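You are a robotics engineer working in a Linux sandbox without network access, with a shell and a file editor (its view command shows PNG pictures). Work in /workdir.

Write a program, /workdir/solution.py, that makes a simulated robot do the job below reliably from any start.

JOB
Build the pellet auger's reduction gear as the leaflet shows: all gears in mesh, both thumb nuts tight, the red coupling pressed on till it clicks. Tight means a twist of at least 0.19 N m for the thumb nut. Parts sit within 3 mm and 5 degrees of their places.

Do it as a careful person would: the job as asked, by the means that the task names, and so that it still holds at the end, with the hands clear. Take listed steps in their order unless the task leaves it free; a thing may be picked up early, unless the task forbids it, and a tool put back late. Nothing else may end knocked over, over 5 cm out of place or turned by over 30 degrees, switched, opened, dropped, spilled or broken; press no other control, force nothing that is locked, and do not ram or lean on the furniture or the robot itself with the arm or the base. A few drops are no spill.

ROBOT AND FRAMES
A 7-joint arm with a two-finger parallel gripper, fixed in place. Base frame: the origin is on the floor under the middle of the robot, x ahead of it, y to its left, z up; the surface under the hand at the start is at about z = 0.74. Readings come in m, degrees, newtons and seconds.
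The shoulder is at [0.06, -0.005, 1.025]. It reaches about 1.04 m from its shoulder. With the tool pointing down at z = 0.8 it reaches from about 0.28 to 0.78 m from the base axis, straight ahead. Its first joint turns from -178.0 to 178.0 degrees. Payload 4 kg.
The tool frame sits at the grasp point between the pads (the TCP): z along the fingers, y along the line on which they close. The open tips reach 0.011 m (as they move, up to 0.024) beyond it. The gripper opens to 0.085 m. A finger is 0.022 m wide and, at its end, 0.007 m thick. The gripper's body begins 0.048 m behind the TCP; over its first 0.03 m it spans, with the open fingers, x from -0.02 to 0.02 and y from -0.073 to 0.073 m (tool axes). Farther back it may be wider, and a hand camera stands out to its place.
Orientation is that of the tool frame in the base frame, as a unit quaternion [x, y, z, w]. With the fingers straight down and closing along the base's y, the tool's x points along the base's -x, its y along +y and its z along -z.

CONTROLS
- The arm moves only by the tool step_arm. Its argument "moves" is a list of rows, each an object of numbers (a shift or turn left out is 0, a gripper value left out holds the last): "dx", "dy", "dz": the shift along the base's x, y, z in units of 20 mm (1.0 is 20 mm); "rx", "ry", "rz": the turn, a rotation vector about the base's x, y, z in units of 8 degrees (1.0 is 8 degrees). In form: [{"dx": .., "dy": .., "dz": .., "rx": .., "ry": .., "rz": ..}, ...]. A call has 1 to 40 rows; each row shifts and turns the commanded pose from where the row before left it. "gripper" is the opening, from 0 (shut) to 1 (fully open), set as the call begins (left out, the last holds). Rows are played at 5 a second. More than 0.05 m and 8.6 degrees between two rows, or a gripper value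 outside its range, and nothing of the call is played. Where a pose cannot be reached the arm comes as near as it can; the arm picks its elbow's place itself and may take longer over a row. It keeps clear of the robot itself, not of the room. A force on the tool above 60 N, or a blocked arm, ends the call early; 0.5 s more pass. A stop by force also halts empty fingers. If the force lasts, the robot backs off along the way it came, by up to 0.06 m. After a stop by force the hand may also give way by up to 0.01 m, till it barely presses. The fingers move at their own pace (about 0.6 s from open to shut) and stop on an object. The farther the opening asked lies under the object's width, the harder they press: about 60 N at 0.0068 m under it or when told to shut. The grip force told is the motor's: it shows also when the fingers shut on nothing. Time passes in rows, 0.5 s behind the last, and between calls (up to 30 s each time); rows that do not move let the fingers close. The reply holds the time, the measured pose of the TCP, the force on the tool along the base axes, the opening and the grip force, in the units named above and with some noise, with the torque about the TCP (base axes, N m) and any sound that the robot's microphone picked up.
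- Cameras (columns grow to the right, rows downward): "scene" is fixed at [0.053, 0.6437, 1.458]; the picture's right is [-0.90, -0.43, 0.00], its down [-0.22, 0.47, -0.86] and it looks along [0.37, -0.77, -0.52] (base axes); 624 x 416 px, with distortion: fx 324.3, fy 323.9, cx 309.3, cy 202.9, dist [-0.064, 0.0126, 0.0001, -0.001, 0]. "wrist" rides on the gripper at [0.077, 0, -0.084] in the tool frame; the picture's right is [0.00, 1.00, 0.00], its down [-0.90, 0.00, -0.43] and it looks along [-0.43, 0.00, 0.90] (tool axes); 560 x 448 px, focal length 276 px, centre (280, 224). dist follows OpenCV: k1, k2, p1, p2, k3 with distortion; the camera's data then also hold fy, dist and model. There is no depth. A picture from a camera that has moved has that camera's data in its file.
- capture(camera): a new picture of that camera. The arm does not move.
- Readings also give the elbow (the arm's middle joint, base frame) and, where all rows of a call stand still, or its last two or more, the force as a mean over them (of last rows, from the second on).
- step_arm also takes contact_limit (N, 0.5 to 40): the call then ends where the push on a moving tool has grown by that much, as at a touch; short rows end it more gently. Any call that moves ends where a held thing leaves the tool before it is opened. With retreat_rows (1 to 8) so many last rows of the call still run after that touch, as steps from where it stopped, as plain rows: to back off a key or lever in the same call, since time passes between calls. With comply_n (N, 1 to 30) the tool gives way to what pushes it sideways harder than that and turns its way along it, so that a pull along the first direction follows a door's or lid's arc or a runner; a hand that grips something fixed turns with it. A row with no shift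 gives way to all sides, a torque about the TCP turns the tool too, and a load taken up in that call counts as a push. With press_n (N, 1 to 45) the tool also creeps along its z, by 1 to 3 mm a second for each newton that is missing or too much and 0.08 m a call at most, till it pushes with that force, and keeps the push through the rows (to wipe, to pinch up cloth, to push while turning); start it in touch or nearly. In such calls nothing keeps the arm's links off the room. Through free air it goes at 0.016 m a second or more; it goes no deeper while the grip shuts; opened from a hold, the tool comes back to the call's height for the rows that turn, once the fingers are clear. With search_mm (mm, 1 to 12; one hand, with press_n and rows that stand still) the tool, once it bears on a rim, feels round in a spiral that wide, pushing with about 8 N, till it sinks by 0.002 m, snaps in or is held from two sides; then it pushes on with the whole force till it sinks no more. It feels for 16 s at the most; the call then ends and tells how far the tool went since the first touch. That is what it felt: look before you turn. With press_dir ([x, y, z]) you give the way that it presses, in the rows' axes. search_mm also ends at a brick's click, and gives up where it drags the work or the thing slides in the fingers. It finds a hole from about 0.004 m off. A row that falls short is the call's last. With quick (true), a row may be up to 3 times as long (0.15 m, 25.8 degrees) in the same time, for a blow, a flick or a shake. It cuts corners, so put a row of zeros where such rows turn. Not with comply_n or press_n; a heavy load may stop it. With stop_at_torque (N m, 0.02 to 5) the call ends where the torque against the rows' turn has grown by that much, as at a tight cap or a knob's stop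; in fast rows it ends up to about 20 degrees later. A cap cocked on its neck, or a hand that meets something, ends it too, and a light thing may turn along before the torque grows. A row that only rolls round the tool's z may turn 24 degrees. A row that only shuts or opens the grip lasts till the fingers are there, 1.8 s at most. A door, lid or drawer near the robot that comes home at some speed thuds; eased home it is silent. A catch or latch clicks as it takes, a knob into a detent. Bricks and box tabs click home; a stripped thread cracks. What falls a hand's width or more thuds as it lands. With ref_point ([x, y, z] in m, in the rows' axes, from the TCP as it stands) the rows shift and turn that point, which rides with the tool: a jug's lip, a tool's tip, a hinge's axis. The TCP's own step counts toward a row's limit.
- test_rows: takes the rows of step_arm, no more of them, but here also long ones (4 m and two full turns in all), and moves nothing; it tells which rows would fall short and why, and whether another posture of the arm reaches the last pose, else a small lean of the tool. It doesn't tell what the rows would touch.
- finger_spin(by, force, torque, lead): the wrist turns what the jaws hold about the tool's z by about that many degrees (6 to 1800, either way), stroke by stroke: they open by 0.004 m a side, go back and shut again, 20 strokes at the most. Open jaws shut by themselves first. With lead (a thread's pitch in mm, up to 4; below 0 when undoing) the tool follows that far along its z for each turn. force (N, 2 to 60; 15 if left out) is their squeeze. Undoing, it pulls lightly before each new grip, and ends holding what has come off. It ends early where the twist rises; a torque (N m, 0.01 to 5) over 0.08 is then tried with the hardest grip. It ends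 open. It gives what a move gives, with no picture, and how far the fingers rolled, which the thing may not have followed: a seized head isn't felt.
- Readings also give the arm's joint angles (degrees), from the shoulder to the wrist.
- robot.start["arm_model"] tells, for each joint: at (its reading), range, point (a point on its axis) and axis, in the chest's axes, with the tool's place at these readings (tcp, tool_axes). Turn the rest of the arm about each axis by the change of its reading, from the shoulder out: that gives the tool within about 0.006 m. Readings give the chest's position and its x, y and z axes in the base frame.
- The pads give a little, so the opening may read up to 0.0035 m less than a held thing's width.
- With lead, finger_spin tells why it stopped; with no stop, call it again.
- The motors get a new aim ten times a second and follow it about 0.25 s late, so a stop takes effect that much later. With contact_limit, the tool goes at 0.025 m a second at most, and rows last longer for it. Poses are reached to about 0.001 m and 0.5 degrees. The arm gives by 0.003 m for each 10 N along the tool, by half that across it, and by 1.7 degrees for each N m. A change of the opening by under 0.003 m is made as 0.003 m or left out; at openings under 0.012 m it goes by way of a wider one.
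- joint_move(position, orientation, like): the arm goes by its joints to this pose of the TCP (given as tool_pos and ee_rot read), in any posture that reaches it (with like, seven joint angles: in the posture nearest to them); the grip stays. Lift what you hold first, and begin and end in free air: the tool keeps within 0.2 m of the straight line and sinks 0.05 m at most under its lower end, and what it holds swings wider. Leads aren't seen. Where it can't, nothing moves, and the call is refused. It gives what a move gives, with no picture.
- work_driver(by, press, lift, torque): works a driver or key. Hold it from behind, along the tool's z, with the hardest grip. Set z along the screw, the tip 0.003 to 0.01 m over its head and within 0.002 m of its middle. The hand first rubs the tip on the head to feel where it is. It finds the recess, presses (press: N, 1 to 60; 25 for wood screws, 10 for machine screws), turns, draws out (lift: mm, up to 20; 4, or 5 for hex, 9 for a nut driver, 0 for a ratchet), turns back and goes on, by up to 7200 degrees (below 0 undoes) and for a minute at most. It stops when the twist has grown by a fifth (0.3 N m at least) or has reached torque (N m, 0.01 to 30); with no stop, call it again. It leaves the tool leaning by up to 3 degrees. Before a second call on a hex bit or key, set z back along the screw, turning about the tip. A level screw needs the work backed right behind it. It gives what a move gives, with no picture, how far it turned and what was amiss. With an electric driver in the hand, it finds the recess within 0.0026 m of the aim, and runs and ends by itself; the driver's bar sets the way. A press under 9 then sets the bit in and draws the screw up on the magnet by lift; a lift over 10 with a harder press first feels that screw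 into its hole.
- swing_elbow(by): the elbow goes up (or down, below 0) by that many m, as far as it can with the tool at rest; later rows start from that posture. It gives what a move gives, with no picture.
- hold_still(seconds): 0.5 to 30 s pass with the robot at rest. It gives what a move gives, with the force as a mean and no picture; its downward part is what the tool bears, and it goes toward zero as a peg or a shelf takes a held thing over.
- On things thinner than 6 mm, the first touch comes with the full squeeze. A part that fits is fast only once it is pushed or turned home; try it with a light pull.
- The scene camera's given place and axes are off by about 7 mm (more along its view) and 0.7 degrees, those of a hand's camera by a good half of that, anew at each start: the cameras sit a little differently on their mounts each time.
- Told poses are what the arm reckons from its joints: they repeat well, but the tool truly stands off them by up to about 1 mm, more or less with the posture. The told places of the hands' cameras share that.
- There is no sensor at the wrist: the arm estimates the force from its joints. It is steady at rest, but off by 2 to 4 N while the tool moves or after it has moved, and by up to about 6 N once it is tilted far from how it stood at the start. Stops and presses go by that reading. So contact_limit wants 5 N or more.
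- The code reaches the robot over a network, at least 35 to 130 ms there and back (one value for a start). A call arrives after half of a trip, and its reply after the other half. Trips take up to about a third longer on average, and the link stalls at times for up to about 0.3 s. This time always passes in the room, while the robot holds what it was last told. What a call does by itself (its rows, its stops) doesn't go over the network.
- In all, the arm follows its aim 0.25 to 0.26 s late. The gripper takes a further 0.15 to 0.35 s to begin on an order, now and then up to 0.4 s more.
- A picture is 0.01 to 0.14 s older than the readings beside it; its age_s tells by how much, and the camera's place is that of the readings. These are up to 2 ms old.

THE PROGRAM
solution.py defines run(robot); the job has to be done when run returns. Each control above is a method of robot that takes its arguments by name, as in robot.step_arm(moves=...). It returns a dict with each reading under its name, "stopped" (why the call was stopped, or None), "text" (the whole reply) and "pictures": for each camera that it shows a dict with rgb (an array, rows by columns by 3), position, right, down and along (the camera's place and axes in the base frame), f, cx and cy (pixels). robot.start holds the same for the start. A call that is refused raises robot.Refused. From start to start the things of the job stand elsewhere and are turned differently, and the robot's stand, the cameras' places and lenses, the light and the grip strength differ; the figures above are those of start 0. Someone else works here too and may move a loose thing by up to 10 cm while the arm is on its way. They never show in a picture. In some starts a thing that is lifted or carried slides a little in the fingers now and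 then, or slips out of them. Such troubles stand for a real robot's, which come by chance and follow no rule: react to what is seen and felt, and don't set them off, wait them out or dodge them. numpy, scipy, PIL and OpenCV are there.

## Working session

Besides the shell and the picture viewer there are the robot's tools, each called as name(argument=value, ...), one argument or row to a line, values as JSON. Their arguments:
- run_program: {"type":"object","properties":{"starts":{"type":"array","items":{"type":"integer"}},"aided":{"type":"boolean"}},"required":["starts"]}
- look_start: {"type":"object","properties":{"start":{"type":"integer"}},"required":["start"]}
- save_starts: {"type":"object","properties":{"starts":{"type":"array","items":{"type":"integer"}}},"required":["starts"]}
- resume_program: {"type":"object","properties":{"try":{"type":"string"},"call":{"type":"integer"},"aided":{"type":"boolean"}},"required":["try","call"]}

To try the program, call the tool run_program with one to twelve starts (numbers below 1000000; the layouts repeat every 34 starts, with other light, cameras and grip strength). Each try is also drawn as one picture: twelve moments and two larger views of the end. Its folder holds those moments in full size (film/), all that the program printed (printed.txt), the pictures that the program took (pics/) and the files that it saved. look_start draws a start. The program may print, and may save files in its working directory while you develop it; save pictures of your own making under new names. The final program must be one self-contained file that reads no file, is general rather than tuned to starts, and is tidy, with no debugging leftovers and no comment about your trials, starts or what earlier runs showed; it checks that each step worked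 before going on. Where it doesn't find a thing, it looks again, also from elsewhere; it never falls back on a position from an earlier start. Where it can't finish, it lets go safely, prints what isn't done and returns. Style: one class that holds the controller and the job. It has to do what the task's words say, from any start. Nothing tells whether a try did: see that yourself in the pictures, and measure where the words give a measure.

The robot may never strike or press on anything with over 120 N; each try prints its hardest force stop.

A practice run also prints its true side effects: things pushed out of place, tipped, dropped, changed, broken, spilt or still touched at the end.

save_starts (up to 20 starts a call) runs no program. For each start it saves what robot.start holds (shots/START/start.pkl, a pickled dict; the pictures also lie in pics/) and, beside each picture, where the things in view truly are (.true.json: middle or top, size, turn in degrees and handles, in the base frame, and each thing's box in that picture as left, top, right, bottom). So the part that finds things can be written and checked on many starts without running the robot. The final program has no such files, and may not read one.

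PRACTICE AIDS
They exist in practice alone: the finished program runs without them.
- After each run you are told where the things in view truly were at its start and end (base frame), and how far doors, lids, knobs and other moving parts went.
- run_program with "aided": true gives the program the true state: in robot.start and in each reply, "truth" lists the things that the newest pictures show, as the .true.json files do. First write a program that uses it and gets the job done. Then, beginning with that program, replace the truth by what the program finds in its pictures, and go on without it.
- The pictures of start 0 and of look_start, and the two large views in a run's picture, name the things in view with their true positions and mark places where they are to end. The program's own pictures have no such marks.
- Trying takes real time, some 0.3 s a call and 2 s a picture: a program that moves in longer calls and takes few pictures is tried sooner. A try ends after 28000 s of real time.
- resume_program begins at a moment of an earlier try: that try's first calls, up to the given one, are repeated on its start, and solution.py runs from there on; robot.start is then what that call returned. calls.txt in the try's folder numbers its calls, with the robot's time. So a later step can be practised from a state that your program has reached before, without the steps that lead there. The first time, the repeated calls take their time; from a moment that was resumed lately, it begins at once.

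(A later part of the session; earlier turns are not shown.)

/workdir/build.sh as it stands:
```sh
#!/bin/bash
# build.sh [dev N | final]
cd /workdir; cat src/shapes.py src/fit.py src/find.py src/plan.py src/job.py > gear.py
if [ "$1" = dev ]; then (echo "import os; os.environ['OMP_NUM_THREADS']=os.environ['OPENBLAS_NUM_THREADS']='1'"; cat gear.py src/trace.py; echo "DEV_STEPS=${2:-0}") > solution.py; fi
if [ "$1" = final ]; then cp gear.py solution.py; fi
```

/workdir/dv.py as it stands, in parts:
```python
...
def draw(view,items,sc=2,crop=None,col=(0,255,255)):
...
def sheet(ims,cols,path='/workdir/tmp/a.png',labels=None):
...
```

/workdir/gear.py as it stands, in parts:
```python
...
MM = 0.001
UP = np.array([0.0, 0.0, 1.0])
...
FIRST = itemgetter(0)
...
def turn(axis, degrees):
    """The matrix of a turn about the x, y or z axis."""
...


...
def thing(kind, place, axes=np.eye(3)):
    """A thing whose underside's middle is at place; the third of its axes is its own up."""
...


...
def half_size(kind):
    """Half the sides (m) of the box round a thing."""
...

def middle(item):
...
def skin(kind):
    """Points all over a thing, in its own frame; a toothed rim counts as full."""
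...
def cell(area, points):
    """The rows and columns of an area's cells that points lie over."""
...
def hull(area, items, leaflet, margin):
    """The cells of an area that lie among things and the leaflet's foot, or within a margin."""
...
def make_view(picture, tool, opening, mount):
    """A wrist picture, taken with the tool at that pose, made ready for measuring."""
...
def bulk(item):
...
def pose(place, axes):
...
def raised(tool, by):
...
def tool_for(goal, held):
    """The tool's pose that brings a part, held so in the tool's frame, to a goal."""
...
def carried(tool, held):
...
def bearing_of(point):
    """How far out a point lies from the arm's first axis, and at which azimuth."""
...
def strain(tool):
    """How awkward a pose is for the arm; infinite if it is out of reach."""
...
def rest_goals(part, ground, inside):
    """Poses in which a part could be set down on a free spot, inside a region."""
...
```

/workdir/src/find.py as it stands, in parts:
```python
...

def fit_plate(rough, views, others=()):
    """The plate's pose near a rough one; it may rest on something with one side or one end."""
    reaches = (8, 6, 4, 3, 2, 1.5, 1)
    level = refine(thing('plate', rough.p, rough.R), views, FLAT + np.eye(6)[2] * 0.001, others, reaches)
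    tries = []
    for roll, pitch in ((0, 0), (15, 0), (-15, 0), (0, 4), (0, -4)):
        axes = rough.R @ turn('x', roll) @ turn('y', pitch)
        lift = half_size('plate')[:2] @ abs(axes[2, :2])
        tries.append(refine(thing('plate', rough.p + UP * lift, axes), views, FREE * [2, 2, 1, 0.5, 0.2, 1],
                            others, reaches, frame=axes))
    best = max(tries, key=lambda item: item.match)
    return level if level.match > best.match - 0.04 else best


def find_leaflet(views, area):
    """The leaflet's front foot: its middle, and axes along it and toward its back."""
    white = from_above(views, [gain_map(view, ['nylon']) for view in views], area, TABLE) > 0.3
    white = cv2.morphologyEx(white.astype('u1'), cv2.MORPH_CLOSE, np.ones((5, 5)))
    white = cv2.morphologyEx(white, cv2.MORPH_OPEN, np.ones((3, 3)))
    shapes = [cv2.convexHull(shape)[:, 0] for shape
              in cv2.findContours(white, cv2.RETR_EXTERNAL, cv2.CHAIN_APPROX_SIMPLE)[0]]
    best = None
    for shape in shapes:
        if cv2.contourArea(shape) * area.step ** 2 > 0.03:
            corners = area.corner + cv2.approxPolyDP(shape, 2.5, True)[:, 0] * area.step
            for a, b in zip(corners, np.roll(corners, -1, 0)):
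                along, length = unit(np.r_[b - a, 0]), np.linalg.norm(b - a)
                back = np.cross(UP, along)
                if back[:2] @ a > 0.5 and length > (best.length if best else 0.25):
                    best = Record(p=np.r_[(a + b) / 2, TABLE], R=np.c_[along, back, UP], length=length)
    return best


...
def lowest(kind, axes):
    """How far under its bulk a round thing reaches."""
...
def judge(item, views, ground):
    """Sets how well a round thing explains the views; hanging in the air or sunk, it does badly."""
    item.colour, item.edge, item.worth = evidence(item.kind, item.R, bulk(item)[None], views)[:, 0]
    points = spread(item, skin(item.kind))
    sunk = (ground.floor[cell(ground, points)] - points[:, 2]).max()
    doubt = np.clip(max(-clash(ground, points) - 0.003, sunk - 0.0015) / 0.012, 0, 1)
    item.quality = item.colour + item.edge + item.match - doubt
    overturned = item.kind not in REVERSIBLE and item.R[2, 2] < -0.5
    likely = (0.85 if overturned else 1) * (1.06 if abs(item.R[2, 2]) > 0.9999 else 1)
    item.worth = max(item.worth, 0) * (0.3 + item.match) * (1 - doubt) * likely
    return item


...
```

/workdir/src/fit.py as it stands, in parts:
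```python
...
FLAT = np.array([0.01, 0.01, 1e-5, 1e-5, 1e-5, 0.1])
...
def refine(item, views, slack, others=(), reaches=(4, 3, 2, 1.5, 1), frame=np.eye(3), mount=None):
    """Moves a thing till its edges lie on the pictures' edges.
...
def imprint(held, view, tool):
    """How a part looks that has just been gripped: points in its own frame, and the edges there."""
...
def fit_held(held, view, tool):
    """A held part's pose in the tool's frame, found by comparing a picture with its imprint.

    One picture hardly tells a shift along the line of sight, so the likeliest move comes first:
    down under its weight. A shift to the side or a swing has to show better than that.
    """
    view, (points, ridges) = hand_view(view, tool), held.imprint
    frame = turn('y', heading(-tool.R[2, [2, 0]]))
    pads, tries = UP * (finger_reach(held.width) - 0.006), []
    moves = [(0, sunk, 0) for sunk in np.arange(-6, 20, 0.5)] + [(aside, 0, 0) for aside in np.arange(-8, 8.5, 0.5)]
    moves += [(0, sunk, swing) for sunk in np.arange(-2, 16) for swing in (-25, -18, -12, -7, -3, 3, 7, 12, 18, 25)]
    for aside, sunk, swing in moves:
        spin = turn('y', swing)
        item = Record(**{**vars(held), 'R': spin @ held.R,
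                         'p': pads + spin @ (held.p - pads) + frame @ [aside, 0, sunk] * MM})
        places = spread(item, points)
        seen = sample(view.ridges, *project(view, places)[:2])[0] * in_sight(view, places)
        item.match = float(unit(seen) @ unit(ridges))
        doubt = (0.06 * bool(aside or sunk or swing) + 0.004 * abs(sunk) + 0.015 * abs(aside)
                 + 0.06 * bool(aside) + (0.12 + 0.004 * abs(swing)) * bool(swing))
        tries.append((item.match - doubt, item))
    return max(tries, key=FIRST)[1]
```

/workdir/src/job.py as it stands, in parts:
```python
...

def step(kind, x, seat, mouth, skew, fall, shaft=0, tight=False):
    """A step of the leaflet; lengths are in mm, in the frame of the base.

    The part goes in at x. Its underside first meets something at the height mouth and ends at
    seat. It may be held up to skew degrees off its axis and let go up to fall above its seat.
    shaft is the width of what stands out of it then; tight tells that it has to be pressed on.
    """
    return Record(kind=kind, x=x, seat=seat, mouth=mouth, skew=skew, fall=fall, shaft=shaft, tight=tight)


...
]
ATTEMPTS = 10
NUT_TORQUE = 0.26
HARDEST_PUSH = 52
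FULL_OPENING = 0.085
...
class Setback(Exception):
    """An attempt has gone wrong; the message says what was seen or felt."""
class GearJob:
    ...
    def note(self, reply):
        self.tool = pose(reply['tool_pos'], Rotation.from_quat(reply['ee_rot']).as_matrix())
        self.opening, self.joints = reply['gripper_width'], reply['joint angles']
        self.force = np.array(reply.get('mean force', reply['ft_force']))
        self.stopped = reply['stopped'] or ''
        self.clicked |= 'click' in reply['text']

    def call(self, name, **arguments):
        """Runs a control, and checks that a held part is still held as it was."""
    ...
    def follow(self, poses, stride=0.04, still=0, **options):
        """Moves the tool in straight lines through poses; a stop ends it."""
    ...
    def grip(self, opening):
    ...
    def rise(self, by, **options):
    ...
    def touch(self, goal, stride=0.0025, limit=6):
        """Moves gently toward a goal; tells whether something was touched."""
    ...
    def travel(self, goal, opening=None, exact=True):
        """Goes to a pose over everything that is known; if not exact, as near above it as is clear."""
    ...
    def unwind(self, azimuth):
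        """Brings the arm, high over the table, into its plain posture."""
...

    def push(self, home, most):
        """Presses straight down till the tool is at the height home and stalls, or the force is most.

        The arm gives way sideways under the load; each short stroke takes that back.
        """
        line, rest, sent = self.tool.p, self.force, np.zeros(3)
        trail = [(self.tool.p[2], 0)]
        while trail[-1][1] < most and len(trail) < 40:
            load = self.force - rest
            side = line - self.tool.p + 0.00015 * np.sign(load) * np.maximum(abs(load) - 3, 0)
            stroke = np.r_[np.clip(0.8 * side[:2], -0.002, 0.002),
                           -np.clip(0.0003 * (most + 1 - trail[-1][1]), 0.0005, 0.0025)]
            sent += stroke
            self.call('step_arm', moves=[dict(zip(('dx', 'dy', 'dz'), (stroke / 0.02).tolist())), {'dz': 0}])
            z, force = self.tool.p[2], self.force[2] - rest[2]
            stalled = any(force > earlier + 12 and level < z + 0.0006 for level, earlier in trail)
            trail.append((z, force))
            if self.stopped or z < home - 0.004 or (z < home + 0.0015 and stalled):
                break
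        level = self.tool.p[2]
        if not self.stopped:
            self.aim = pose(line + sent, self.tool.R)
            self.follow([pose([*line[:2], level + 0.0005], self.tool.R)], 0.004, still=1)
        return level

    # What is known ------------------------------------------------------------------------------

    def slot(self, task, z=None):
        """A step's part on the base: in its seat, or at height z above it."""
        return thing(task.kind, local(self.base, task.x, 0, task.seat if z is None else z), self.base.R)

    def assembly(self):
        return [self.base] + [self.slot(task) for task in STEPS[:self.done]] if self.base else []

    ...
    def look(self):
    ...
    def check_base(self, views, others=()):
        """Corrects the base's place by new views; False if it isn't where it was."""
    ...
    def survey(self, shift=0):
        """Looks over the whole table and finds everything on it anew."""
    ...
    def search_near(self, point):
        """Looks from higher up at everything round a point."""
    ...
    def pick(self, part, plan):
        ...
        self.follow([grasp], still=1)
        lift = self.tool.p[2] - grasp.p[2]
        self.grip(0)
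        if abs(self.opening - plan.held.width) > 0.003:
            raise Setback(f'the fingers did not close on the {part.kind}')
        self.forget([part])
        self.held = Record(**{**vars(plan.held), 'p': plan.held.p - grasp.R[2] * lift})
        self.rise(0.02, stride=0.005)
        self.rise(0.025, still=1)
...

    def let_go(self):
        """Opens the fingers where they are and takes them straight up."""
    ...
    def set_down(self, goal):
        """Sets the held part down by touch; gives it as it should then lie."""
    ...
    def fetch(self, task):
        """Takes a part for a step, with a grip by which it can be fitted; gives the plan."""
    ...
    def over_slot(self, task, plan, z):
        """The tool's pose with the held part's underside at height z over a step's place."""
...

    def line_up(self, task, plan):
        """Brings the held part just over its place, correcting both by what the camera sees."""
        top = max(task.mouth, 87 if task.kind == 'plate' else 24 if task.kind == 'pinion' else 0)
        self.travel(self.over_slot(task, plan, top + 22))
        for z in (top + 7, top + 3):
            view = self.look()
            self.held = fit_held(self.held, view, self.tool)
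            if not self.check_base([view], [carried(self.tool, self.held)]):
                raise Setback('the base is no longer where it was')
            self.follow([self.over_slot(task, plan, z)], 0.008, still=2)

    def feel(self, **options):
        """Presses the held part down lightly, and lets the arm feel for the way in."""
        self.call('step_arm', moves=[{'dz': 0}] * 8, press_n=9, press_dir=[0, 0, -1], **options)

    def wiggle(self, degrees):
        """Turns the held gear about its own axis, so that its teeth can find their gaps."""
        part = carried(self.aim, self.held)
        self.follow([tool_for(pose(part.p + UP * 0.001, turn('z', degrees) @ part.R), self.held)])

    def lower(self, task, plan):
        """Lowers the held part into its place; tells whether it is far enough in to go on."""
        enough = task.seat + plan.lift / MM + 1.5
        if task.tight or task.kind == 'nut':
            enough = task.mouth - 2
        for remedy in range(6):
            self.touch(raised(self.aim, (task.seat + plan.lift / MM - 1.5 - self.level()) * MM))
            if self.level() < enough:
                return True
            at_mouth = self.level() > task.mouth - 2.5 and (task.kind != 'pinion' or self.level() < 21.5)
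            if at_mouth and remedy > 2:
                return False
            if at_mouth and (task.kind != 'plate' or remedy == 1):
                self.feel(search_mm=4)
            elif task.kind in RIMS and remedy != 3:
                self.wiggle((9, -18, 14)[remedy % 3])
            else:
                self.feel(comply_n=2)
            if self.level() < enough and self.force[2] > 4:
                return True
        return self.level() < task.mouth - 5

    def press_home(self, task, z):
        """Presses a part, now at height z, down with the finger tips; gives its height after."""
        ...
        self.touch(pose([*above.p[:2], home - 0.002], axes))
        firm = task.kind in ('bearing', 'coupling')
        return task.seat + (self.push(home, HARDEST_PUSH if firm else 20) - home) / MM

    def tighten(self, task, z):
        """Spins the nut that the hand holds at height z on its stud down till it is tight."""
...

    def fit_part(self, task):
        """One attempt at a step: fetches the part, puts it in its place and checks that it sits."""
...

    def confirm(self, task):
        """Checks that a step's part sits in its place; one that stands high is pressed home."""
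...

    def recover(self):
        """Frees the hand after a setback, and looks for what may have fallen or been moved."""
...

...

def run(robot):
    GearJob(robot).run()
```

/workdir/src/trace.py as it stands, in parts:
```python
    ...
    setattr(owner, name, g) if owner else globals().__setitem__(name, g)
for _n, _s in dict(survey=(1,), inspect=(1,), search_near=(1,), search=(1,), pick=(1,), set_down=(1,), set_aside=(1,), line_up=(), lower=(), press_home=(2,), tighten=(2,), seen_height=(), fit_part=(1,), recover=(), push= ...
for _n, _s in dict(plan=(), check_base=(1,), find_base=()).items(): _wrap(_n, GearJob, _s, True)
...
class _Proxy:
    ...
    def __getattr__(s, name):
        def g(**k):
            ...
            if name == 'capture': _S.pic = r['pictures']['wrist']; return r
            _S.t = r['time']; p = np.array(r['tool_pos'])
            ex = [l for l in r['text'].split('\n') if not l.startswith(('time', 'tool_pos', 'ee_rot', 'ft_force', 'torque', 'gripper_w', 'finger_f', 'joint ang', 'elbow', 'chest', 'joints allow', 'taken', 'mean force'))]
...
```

```bash
cd /workdir && cp -r src tmp/src_ctx4 && python3 - <<'EOF'
import re
p='src/job.py'; s=open(p).read()
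def rep(a,b,cnt=1):
    global s
    assert s.count(a)>=1, a
    s=s.replace(a,b) if cnt==0 else s.replace(a,b,cnt)
def between(a,b,new):
    global s
    i=s.index(a); j=s.index(b,i); s=s[:i]+new+s[j:]

between('def step(kind','ATTEMPTS = 10','''def step(kind, x, seat, mouth, skew, fall, shaft=0, teeth=0, tight=False):
    """A step of the leaflet; lengths are in mm, in the frame of the base.

    The part goes in at x. Its underside meets its hole or shaft at the height mouth and ends at
    seat; at the height teeth, a gear's teeth meet its neighbour's. It may be held up to skew
    degrees off its axis and let go up to fall above its seat. shaft is the width of what stands
    out of it then; tight tells that it has to be pressed on.
    """
    return Record(kind=kind, x=x, seat=seat, mouth=mouth, skew=skew, fall=fall, shaft=shaft,
                  teeth=teeth, tight=tight)


STEPS = [
    step('pin', -19.2, 6, 16, 70, 1),
    step('pin', 19.2, 6, 16, 70, 1),
    step('bearing', -57.5, 11, 16, 0, 2.5, tight=True),
    step('bearing', 57.5, 11, 16, 0, 2.5, tight=True),
    step('short spacer', 19.2, 16, 63, 70, 38, shaft=8),
    step('wheel', -57.5, 10.5, 19, 70, 1),
    step('double gear', -19.2, 16, 63, 30, 1, shaft=8, teeth=29),
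    step('short spacer', -19.2, 43, 63, 70, 12, shaft=8),
    step('double gear', 19.2, 29, 63, 30, 1, shaft=8, teeth=41),
    step('long spacer', -111, 16, 79, 70, 45, shaft=8),
    step('long spacer', 111, 16, 79, 70, 45, shaft=8),
    step('pinion', 57.5, 11.5, 19, 70, 1, teeth=22.5),
    step('plate', 0, 57, 79, 20, 1),
    step('bearing', -57.5, 62, 87, 0, 6, shaft=9.7, tight=True),
    step('bearing', 57.5, 62, 81.5, 0, 6, shaft=9.7, tight=True),
    step('nut', -111, 67, 79, 0, 1),
    step('nut', 111, 67, 79, 0, 1),
    step('coupling', -57.5, 71, 87, 0, 1, tight=True),
]
''')
rep("ATTEMPTS = 10\n","ATTEMPTS = 10\nLONGEST_JOB = 7000\n")
rep("self.opening, self.joints = reply['gripper_width'], reply['joint angles']","self.time, self.opening, self.joints = reply['time'], reply['gripper_width'], reply['joint angles']")

between("    def push(self, home, most):","    # What is known",'''    def push(self, lowest, most):
        """Presses straight down till the force is most or the tool is at the height lowest.

        The arm gives way sideways under the load; each short stroke takes that back.
        Gives the height that the tool has reached.
        """
        line, rest, sent = self.tool.p, self.force, np.zeros(3)
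        for _ in range(40):
            load = self.force - rest
            if load[2] > most or self.tool.p[2] < lowest:
                break
            side = line - self.tool.p + 0.00015 * np.sign(load) * np.maximum(abs(load) - 3, 0)
            stroke = np.r_[np.clip(0.8 * side[:2], -0.002, 0.002),
                           -np.clip(0.0003 * (most + 1 - load[2]), 0.0005, 0.0025)]
            sent += stroke
            self.call('step_arm', moves=[dict(zip(('dx', 'dy', 'dz'), (stroke / 0.02).tolist())), {'dz': 0}])
            if self.stopped:
                return self.tool.p[2]
        level, self.aim = self.tool.p[2], pose(line + sent, self.tool.R)
        self.follow([pose([*line[:2], level + 0.0005], self.tool.R)], 0.004, still=1)
        return level

''')

rep('''        lift = self.tool.p[2] - grasp.p[2]
        self.grip(0)
''','''        short = (grasp.p - self.tool.p) @ grasp.R * [1, 0, 1]
        self.grip(0)
''')
rep('''        self.held = Record(**{**vars(plan.held), 'p': plan.held.p - grasp.R[2] * lift})
''','''        self.held = Record(**{**vars(plan.held), 'p': plan.held.p + short})
        self.held.imprint = imprint(self.held, self.look(), self.tool)
''')

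between("    def line_up(self, task, plan):","    def press_home(",'''    def line_up(self, task, plan):
        """Brings the held part just over its place, correcting both by what the camera sees.

        The plate would hide the base, so it is first held to one side.
        """
        wide = task.kind == 'plate'
        top = max(task.mouth + 8 * wide, task.teeth + 2)
        over = self.over_slot(task, plan, top + 22)
        self.travel(min((pose(over.p + self.base.R[:, 1] * side * wide, over.R) for side in (-0.07, 0.07)),
                        key=strain))
        for z, hidden_by_it in ((top + 7, False), (top + 3, wide)):
            view = self.look()
            self.held = fit_held(self.held, view, self.tool)
            if not hidden_by_it and not self.check_base([view], [carried(self.tool, self.held)]):
                raise Setback('the base is no longer where it was')
            self.follow([self.over_slot(task, plan, z)], 0.012, still=2)

    def feel(self, **options):
        """Presses the held part down lightly, and lets the arm feel for the way in."""
        self.call('step_arm', moves=[{'dz': 0}] * 8, press_n=9, press_dir=[0, 0, -1], **options)

    def spiral(self):
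        self.feel(search_mm=4)

    def give_way(self):
        self.feel(comply_n=2)

    def next_tooth(self):
        """Lifts the held gear off its neighbour's teeth, and turns it by a third of a tooth."""
        part = carried(raised(self.aim, 0.0035), self.held)
        self.follow([raised(self.aim, 0.0035), tool_for(pose(part.p, turn('z', 11) @ part.R), self.held)])

    def remedies(self, task, z):
        """What to try, in turn, for a part that has stopped at the height z."""
        if task.teeth and -2.2 < z - task.teeth < 4:
            return [self.next_tooth] * 3 + [self.spiral, self.next_tooth]
        if z > task.mouth - 4 and task.kind != 'plate':
            return [self.spiral] + [self.next_tooth] * 2 * (task.kind == 'pinion')
        return [self.give_way, self.spiral, self.give_way]

    def lower(self, task, plan):
        """Lowers the held part into its place; tells whether it is far enough in to go on."""
        floor, stuck, remedies = task.seat + plan.lift / MM, np.inf, []
        enough = task.mouth - 2 if task.tight or task.kind == 'nut' else floor + 2.5
        while True:
            self.touch(raised(self.aim, (floor - 1.5 - self.level()) * MM))
            if np.linalg.norm((carried(self.tool, self.held).p - self.slot(task).p)[:2]) > 0.006:
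                return False
            if self.level() < enough:
                return True
            if self.level() < stuck - 2:
                stuck, remedies = self.level(), self.remedies(task, self.level())
            if not remedies:
                return stuck < (task.teeth or task.mouth) - 4
            remedies.pop(0)()

''')
rep('''        firm = task.kind in ('bearing', 'coupling')
        return task.seat + (self.push(home, HARDEST_PUSH if firm else 20) - home) / MM
''','''        return task.seat + (self.push(home - 0.004, HARDEST_PUSH if task.tight else 20) - home) / MM
''')

between("    def fit_part(self, task):","    def confirm(",'''    def insert(self, task):
        """Fetches a step's part and puts it in its place, as far as the fingers can follow it."""
        plan = self.fetch(task)
        for _ in range(3):
            self.line_up(task, plan)
            if self.lower(task, plan):
                break
            self.rise((max(task.mouth, task.teeth) + 12 - self.level()) * MM, stride=0.005)
        else:
            raise Setback(f'the {task.kind} does not go in')
        if task.tight and task.seat > 20:
            self.push(self.over_slot(task, plan, task.seat + plan.lift / MM + 1).p[2], 25)
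        return self.level()

    def fit_part(self, task):
        """One attempt at a step: puts the part in its place and checks that it sits."""
        z = self.insert(task)
        if task.kind == 'nut':
            self.tighten(task, z)
        else:
            self.let_go()
            if task.tight:
                self.press_home(task, z)
        self.confirm(task)

''')
between("    def recover(self):","def run(robot):",'''    def free_hand(self):
        """Sets a part that is still held down on a free spot, and takes the hand up."""
        held, self.held = self.held, None
        if held:
            self.follow([], still=3)
        if held and self.opening > 0.004:
            self.held = Record(**{**vars(held), 'width': self.opening})
            self.rise(0.03, stride=0.006)
            part, ground = carried(self.tool, held), self.ground(0.004)
            goals = rest_goals(part, ground, hull(ground, [self.base] + self.fixtures, self.leaflet, 0))
            self.set_down(min(goals, key=lambda goal: goal.cost + strain(tool_for(goal, held))))
        else:
            self.grip(self.opening + 0.008)
            self.rise(0.04)

    def recover(self):
        """Frees the hand after a setback, and looks for what may have fallen or been moved."""
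        place = self.tool.p + self.tool.R[:, 2] * 0.02
        self.free_hand()
        if abs(self.joints[2]) > 60 or abs(self.joints[4]) > 120:
            self.unwind(bearing_of(place)[1])
        if self.base:
            self.search_near(place)

    def run(self):
        setbacks = 0
        while self.done < len(STEPS) and setbacks < ATTEMPTS and self.time < LONGEST_JOB:
            try:
                if setbacks:
                    self.recover()
                if not self.fixtures:
                    self.unwind(0)
                    self.survey(-15 * setbacks)
                self.fit_part(STEPS[self.done])
                self.done, setbacks = self.done + 1, 0
            except Setback as setback:
                print(f'Step {self.done + 1}: {setback}.')
                setbacks += 1
        self.finish()

    def finish(self):
        """Leaves the hand empty and clear of the work, and says how far the job has come."""
        for _ in range(3):
            try:
                self.free_hand()
                self.rise(0.04)
                break
            except Setback as setback:
                print(f'While clearing the hand: {setback}.')
        left = [task.kind for task in STEPS[self.done:]]
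        print(f'Not fitted: {", ".join(left)}.' if left else 'The reduction gear is built.')


''')
open(p,'w').write(s)

p='src/find.py'; s=open(p).read()
between("def fit_plate(","def find_leaflet",'''def fit_plate(rough, views, others=()):
    """The plate's pose near a rough one; it may rest on something with one end or one side."""
    reaches = (8, 6, 4, 3, 2, 1.5, 1)
    level = refine(thing('plate', rough.p, rough.R), views, FLAT + np.eye(6)[2] * 0.001, others, reaches)
    tries = [(level.match + 0.04, level)]
    for roll, pitch in ((0, 0), (0, 4), (0, -4), (15, 0), (-15, 0)):
        axes = rough.R @ turn('x', roll) @ turn('y', pitch)
        lift = half_size('plate')[:2] @ abs(axes[2, :2])
        plate = refine(thing('plate', rough.p + UP * lift, axes), views,
                       [0.008, 0.008, 0.004, 0.1 if roll else 1e-5, 0.04, 0.1], others, reaches, frame=axes)
        if not roll or abs(plate.R[2, 1]) > 0.12:
            tries.append((plate.match - 0.04 * bool(roll), plate))
    return max(tries, key=FIRST)[1]


''')
rep('''    sunk = (ground.floor[cell(ground, points)] - points[:, 2]).max()
''','''    sunk = np.percentile(ground.floor[cell(ground, points)] - points[:, 2], 93)
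    if abs(item.R[2, 2]) > 0.995:
        points = points[np.hypot(*skin(item.kind)[:, :2].T) < 0.009]
''')
open(p,'w').write(s)

p='src/fit.py'; s=open(p).read()
rep('''    moves = [(0, sunk, 0) for sunk in np.arange(-6, 20, 0.5)] + [(aside, 0, 0) for aside in np.arange(-8, 8.5, 0.5)]
''','''    shifts = [shift for shift in np.arange(-8, 20, 0.5) if abs(shift) > 1.2]
    moves = [(0, 0, 0)] + [(0, sunk, 0) for sunk in shifts] + [(aside, 0, 0) for aside in shifts if aside < 8.5]
''')
open(p,'w').write(s)

p='src/trace.py'; s=open(p).read()
rep("            _S.t = r['time']; p","            if r['time'] > DEV_CAP: raise RuntimeError('dev cap')\n            _S.t = r['time']; p")
rep("def run(robot):","DEV_CAP = 2300\ndef run(robot):")
rep("fit_part=(1,),","fit_part=(1,), next_tooth=(),")
open(p,'w').write(s)
EOF
./build.sh dev 0; cat tf.sh; OMP_NUM_THREADS=1 python3 tmp/h3.py | tail -40
```

```text
cd /workdir; ./build.sh; export OMP_NUM_THREADS=1 OPENBLAS_NUM_THREADS=1; rm -f tmp/a1.png tmp/a2.png
python3 t_find.py 0,3,5,9,12 tmp/a1.png > tmp/o1 & python3 t_find.py 16,21,24,28,33 tmp/a2.png > tmp/o2; wait; cat tmp/o1 tmp/o2
python3 -c "
import cv2,numpy as np
I=[i for i in (cv2.imread('tmp/a1.png'),cv2.imread('tmp/a2.png')) if i is not None]; cv2.imwrite('tmp/a.png',np.vstack(I))"
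4 104 wheel (-0.0 3.0 a0 m0.48 | -0.1 3.0) (-0.0 3.0 a0 m0.39 | -0.1 3.4)
4 126 double gear (-0.0 -1.5 a0 m0.53 | 0.0 0.7) (-0.0 0.0 a0 m0.58 | -0.4 0.2)
4 161 long spacer (-1.9 1.6 a0 m0.61 | -0.9 -0.5) (-1.9 1.6 a0 m0.53 | -0.4 -1.4)
4 168 pinion (-0.0 2.0 a0 m0.83 | -0.1 2.3) (-0.0 2.0 a0 m0.77 | -0.2 1.8)
6 42 bearing (-0.0 1.5 a0 m0.39 | -0.3 0.8) (-0.0 1.5 a0 m0.48 | 0.4 0.7)
6 71 short spacer (0.5 -1.4 a0 m0.65 | 0.6 -0.2) (0.5 -1.4 a0 m0.50 | 0.4 -0.6)
6 113 double gear (-0.0 1.5 a0 m0.64 | -0.4 1.1) (-0.0 1.5 a0 m0.53 | -1.3 0.4)
6 127 long spacer (0.3 -1.5 a0 m0.57 | -0.1 -0.1) (0.3 -1.5 a0 m0.64 | 0.8 -0.2)
6 157 plate (-0.0 1.5 a0 m0.58 | -0.0 0.8) (0.0 0.0 a0 m0.74 | -0.4 1.2)
7 37 pin (0.4 3.0 a7 m0.45 | 0.0 -0.5) (0.4 3.0 a7 m0.39 | 0.1 0.1)
7 67 wheel (-3.1 11.7 a3 m0.50 | -3.0 11.5) (-3.1 11.7 a3 m0.50 | -2.6 11.4)
13 83 double gear (0.0 0.0 a0 m0.49 | 0.4 0.1) (0.0 -1.5 a0 m0.46 | 0.8 -0.1)
13 118 pinion (0.0 1.5 a0 m0.76 | 0.6 0.2) (0.0 -0.0 a0 m0.73 | 0.6 0.0)
13 128 plate (0.0 0.0 a0 m0.19 | 0.6 -0.0) (0.0 1.5 a0 m0.33 | 0.4 -0.1)
13 139 plate (0.0 -1.5 a0 m0.36 | 0.4 0.2) (0.0 -1.5 a0 m0.56 | -0.4 -0.6)
13 150 plate (0.0 -1.5 a0 m0.47 | 0.8 -0.1) (-0.0 -0.0 a0 m0.75 | 0.5 0.3)
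3 42 bearing (0.0 1.5 a0 m0.43 | 0.9 0.7) (0.0 1.5 a0 m0.38 | 0.6 0.6)
3 56 short spacer (1.4 -0.6 a0 m0.46 | 0.3 0.5)
3 89 double gear (-2.6 1.5 a0 m0.45 | -0.0 -0.1)
9 42 bearing (0.0 0.0 a0 m0.49 | 0.0 0.1) (0.3 -1.0 a3 m0.66 | 0.1 -0.3)
9 63 wheel (0.0 0.0 a0 m0.30 | -0.6 0.5) (0.0 2.5 a0 m0.44 | 0.1 -0.3)
9 77 short spacer (0.0 -1.5 a0 m0.63 | -0.6 -0.3) (0.0 -1.5 a0 m0.60 | -0.1 -0.5)
pin 24 [0.39 0.46 0.71]
bearing 24 [0.38 0.44 0.57]
short spacer 33 [0.46 0.59 0.71]
wheel 16 [0.3  0.4  0.58]
double gear 25 [0.24 0.34 0.57]
long spacer 24 [0.53 0.58 0.79]
pinion 12 [0.61 0.65 0.78]
plate 30 [0.19 0.32 0.67]
coupling 2 [0.44 0.48 0.61]
0.09439540160329718
```

```bash
cd /workdir && cat > tmp/h4.py <<'EOF'
import sys; sys.path.insert(0,'/workdir')
from dv import *
H=pickle.load(open('tmp/held.pkl','rb')); ims=[]
for k,seq in H.items():
    for q in seq:
        if (k[1],q[0]['n']) in ((7,37),(9,63),(3,89)):
            h=q[0]['state']['held']
            for i,d in enumerate(q[:3]):
                v=make_view(d['picture'],d['tool'],d['opening'],d['state']['mount'])
                c=carried(d['tool'],h)
                ims.append(draw(v,[],3,(middle(c),60)))
            if len(q)<3: ims.append(ims[-1]*0)
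sheet(ims,3)
EOF
OMP_NUM_THREADS=1 python3 tmp/h4.py
```

```text
(no output)
```

View /workdir/tmp/a.png

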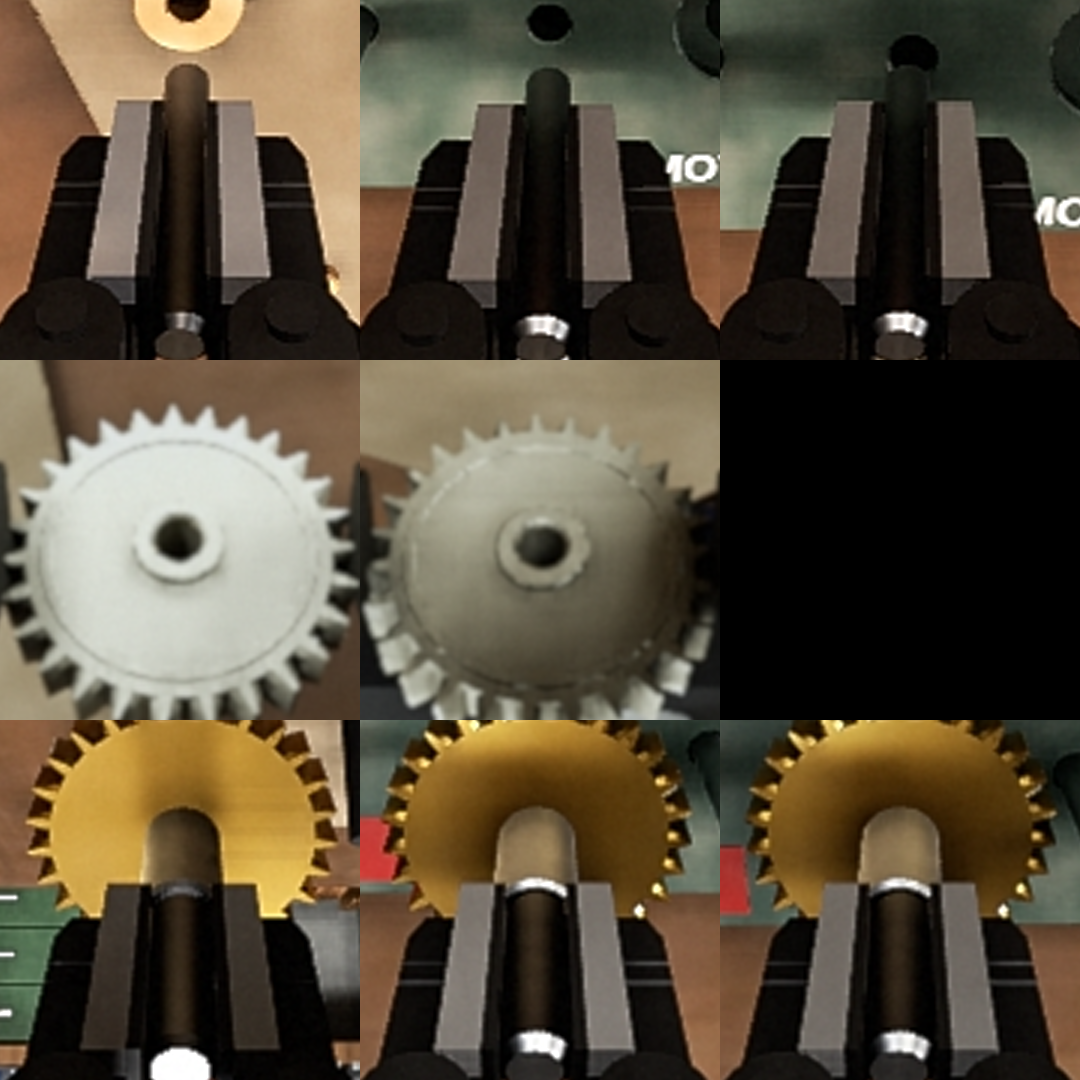

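```bash
cd /workdir && python3 - <<'EOF'
p='src/fit.py'; s=open(p).read()
a=s.index("    moves += [(0, sunk, swing)"); b=s.index("    for aside, sunk, swing in moves:")
s=s[:a]+'''    arm = bulk(held) - pads
    swings = [swing for swing in (-25, -18, -12, -7, -3, 3, 7, 12, 18, 25)
              if (turn('y', swing) @ arm - arm) @ frame[:, 2] > 0.00007 * abs(swing)]
    moves += product([0], range(-2, 16), swings)
'''+s[b:]
open(p,'w').write(s)
EOF
./build.sh dev 0; OMP_NUM_THREADS=1 python3 tmp/h3.py | grep -E "^(7|9|3) "; free -m
```

```text
7 37 pin (0.0 6.5 a0 m0.29 | 0.0 -0.5) (-0.0 -0.5 a0 m0.71 | 0.1 0.1)
7 67 wheel (2.3 0.9 a0 m0.34 | -3.0 11.5) (1.5 3.2 a0 m0.39 | -2.6 11.4)
3 42 bearing (0.0 1.5 a0 m0.43 | 0.9 0.7) (0.0 1.5 a0 m0.38 | 0.6 0.6)
3 56 short spacer (1.4 -0.6 a0 m0.46 | 0.3 0.5)
3 89 double gear (-2.6 1.5 a0 m0.45 | -0.0 -0.1)
9 63 wheel (0.0 0.0 a0 m0.30 | -0.6 0.5) (0.0 2.5 a0 m0.44 | 0.1 -0.3)
9 77 short spacer (0.0 -1.5 a0 m0.63 | -0.6 -0.3) (0.0 -1.5 a0 m0.60 | -0.1 -0.5)
               total        used        free      shared  buff/cache   available
Mem:            3984         419        3287          13         512        3564
Swap:              0           0           0
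```

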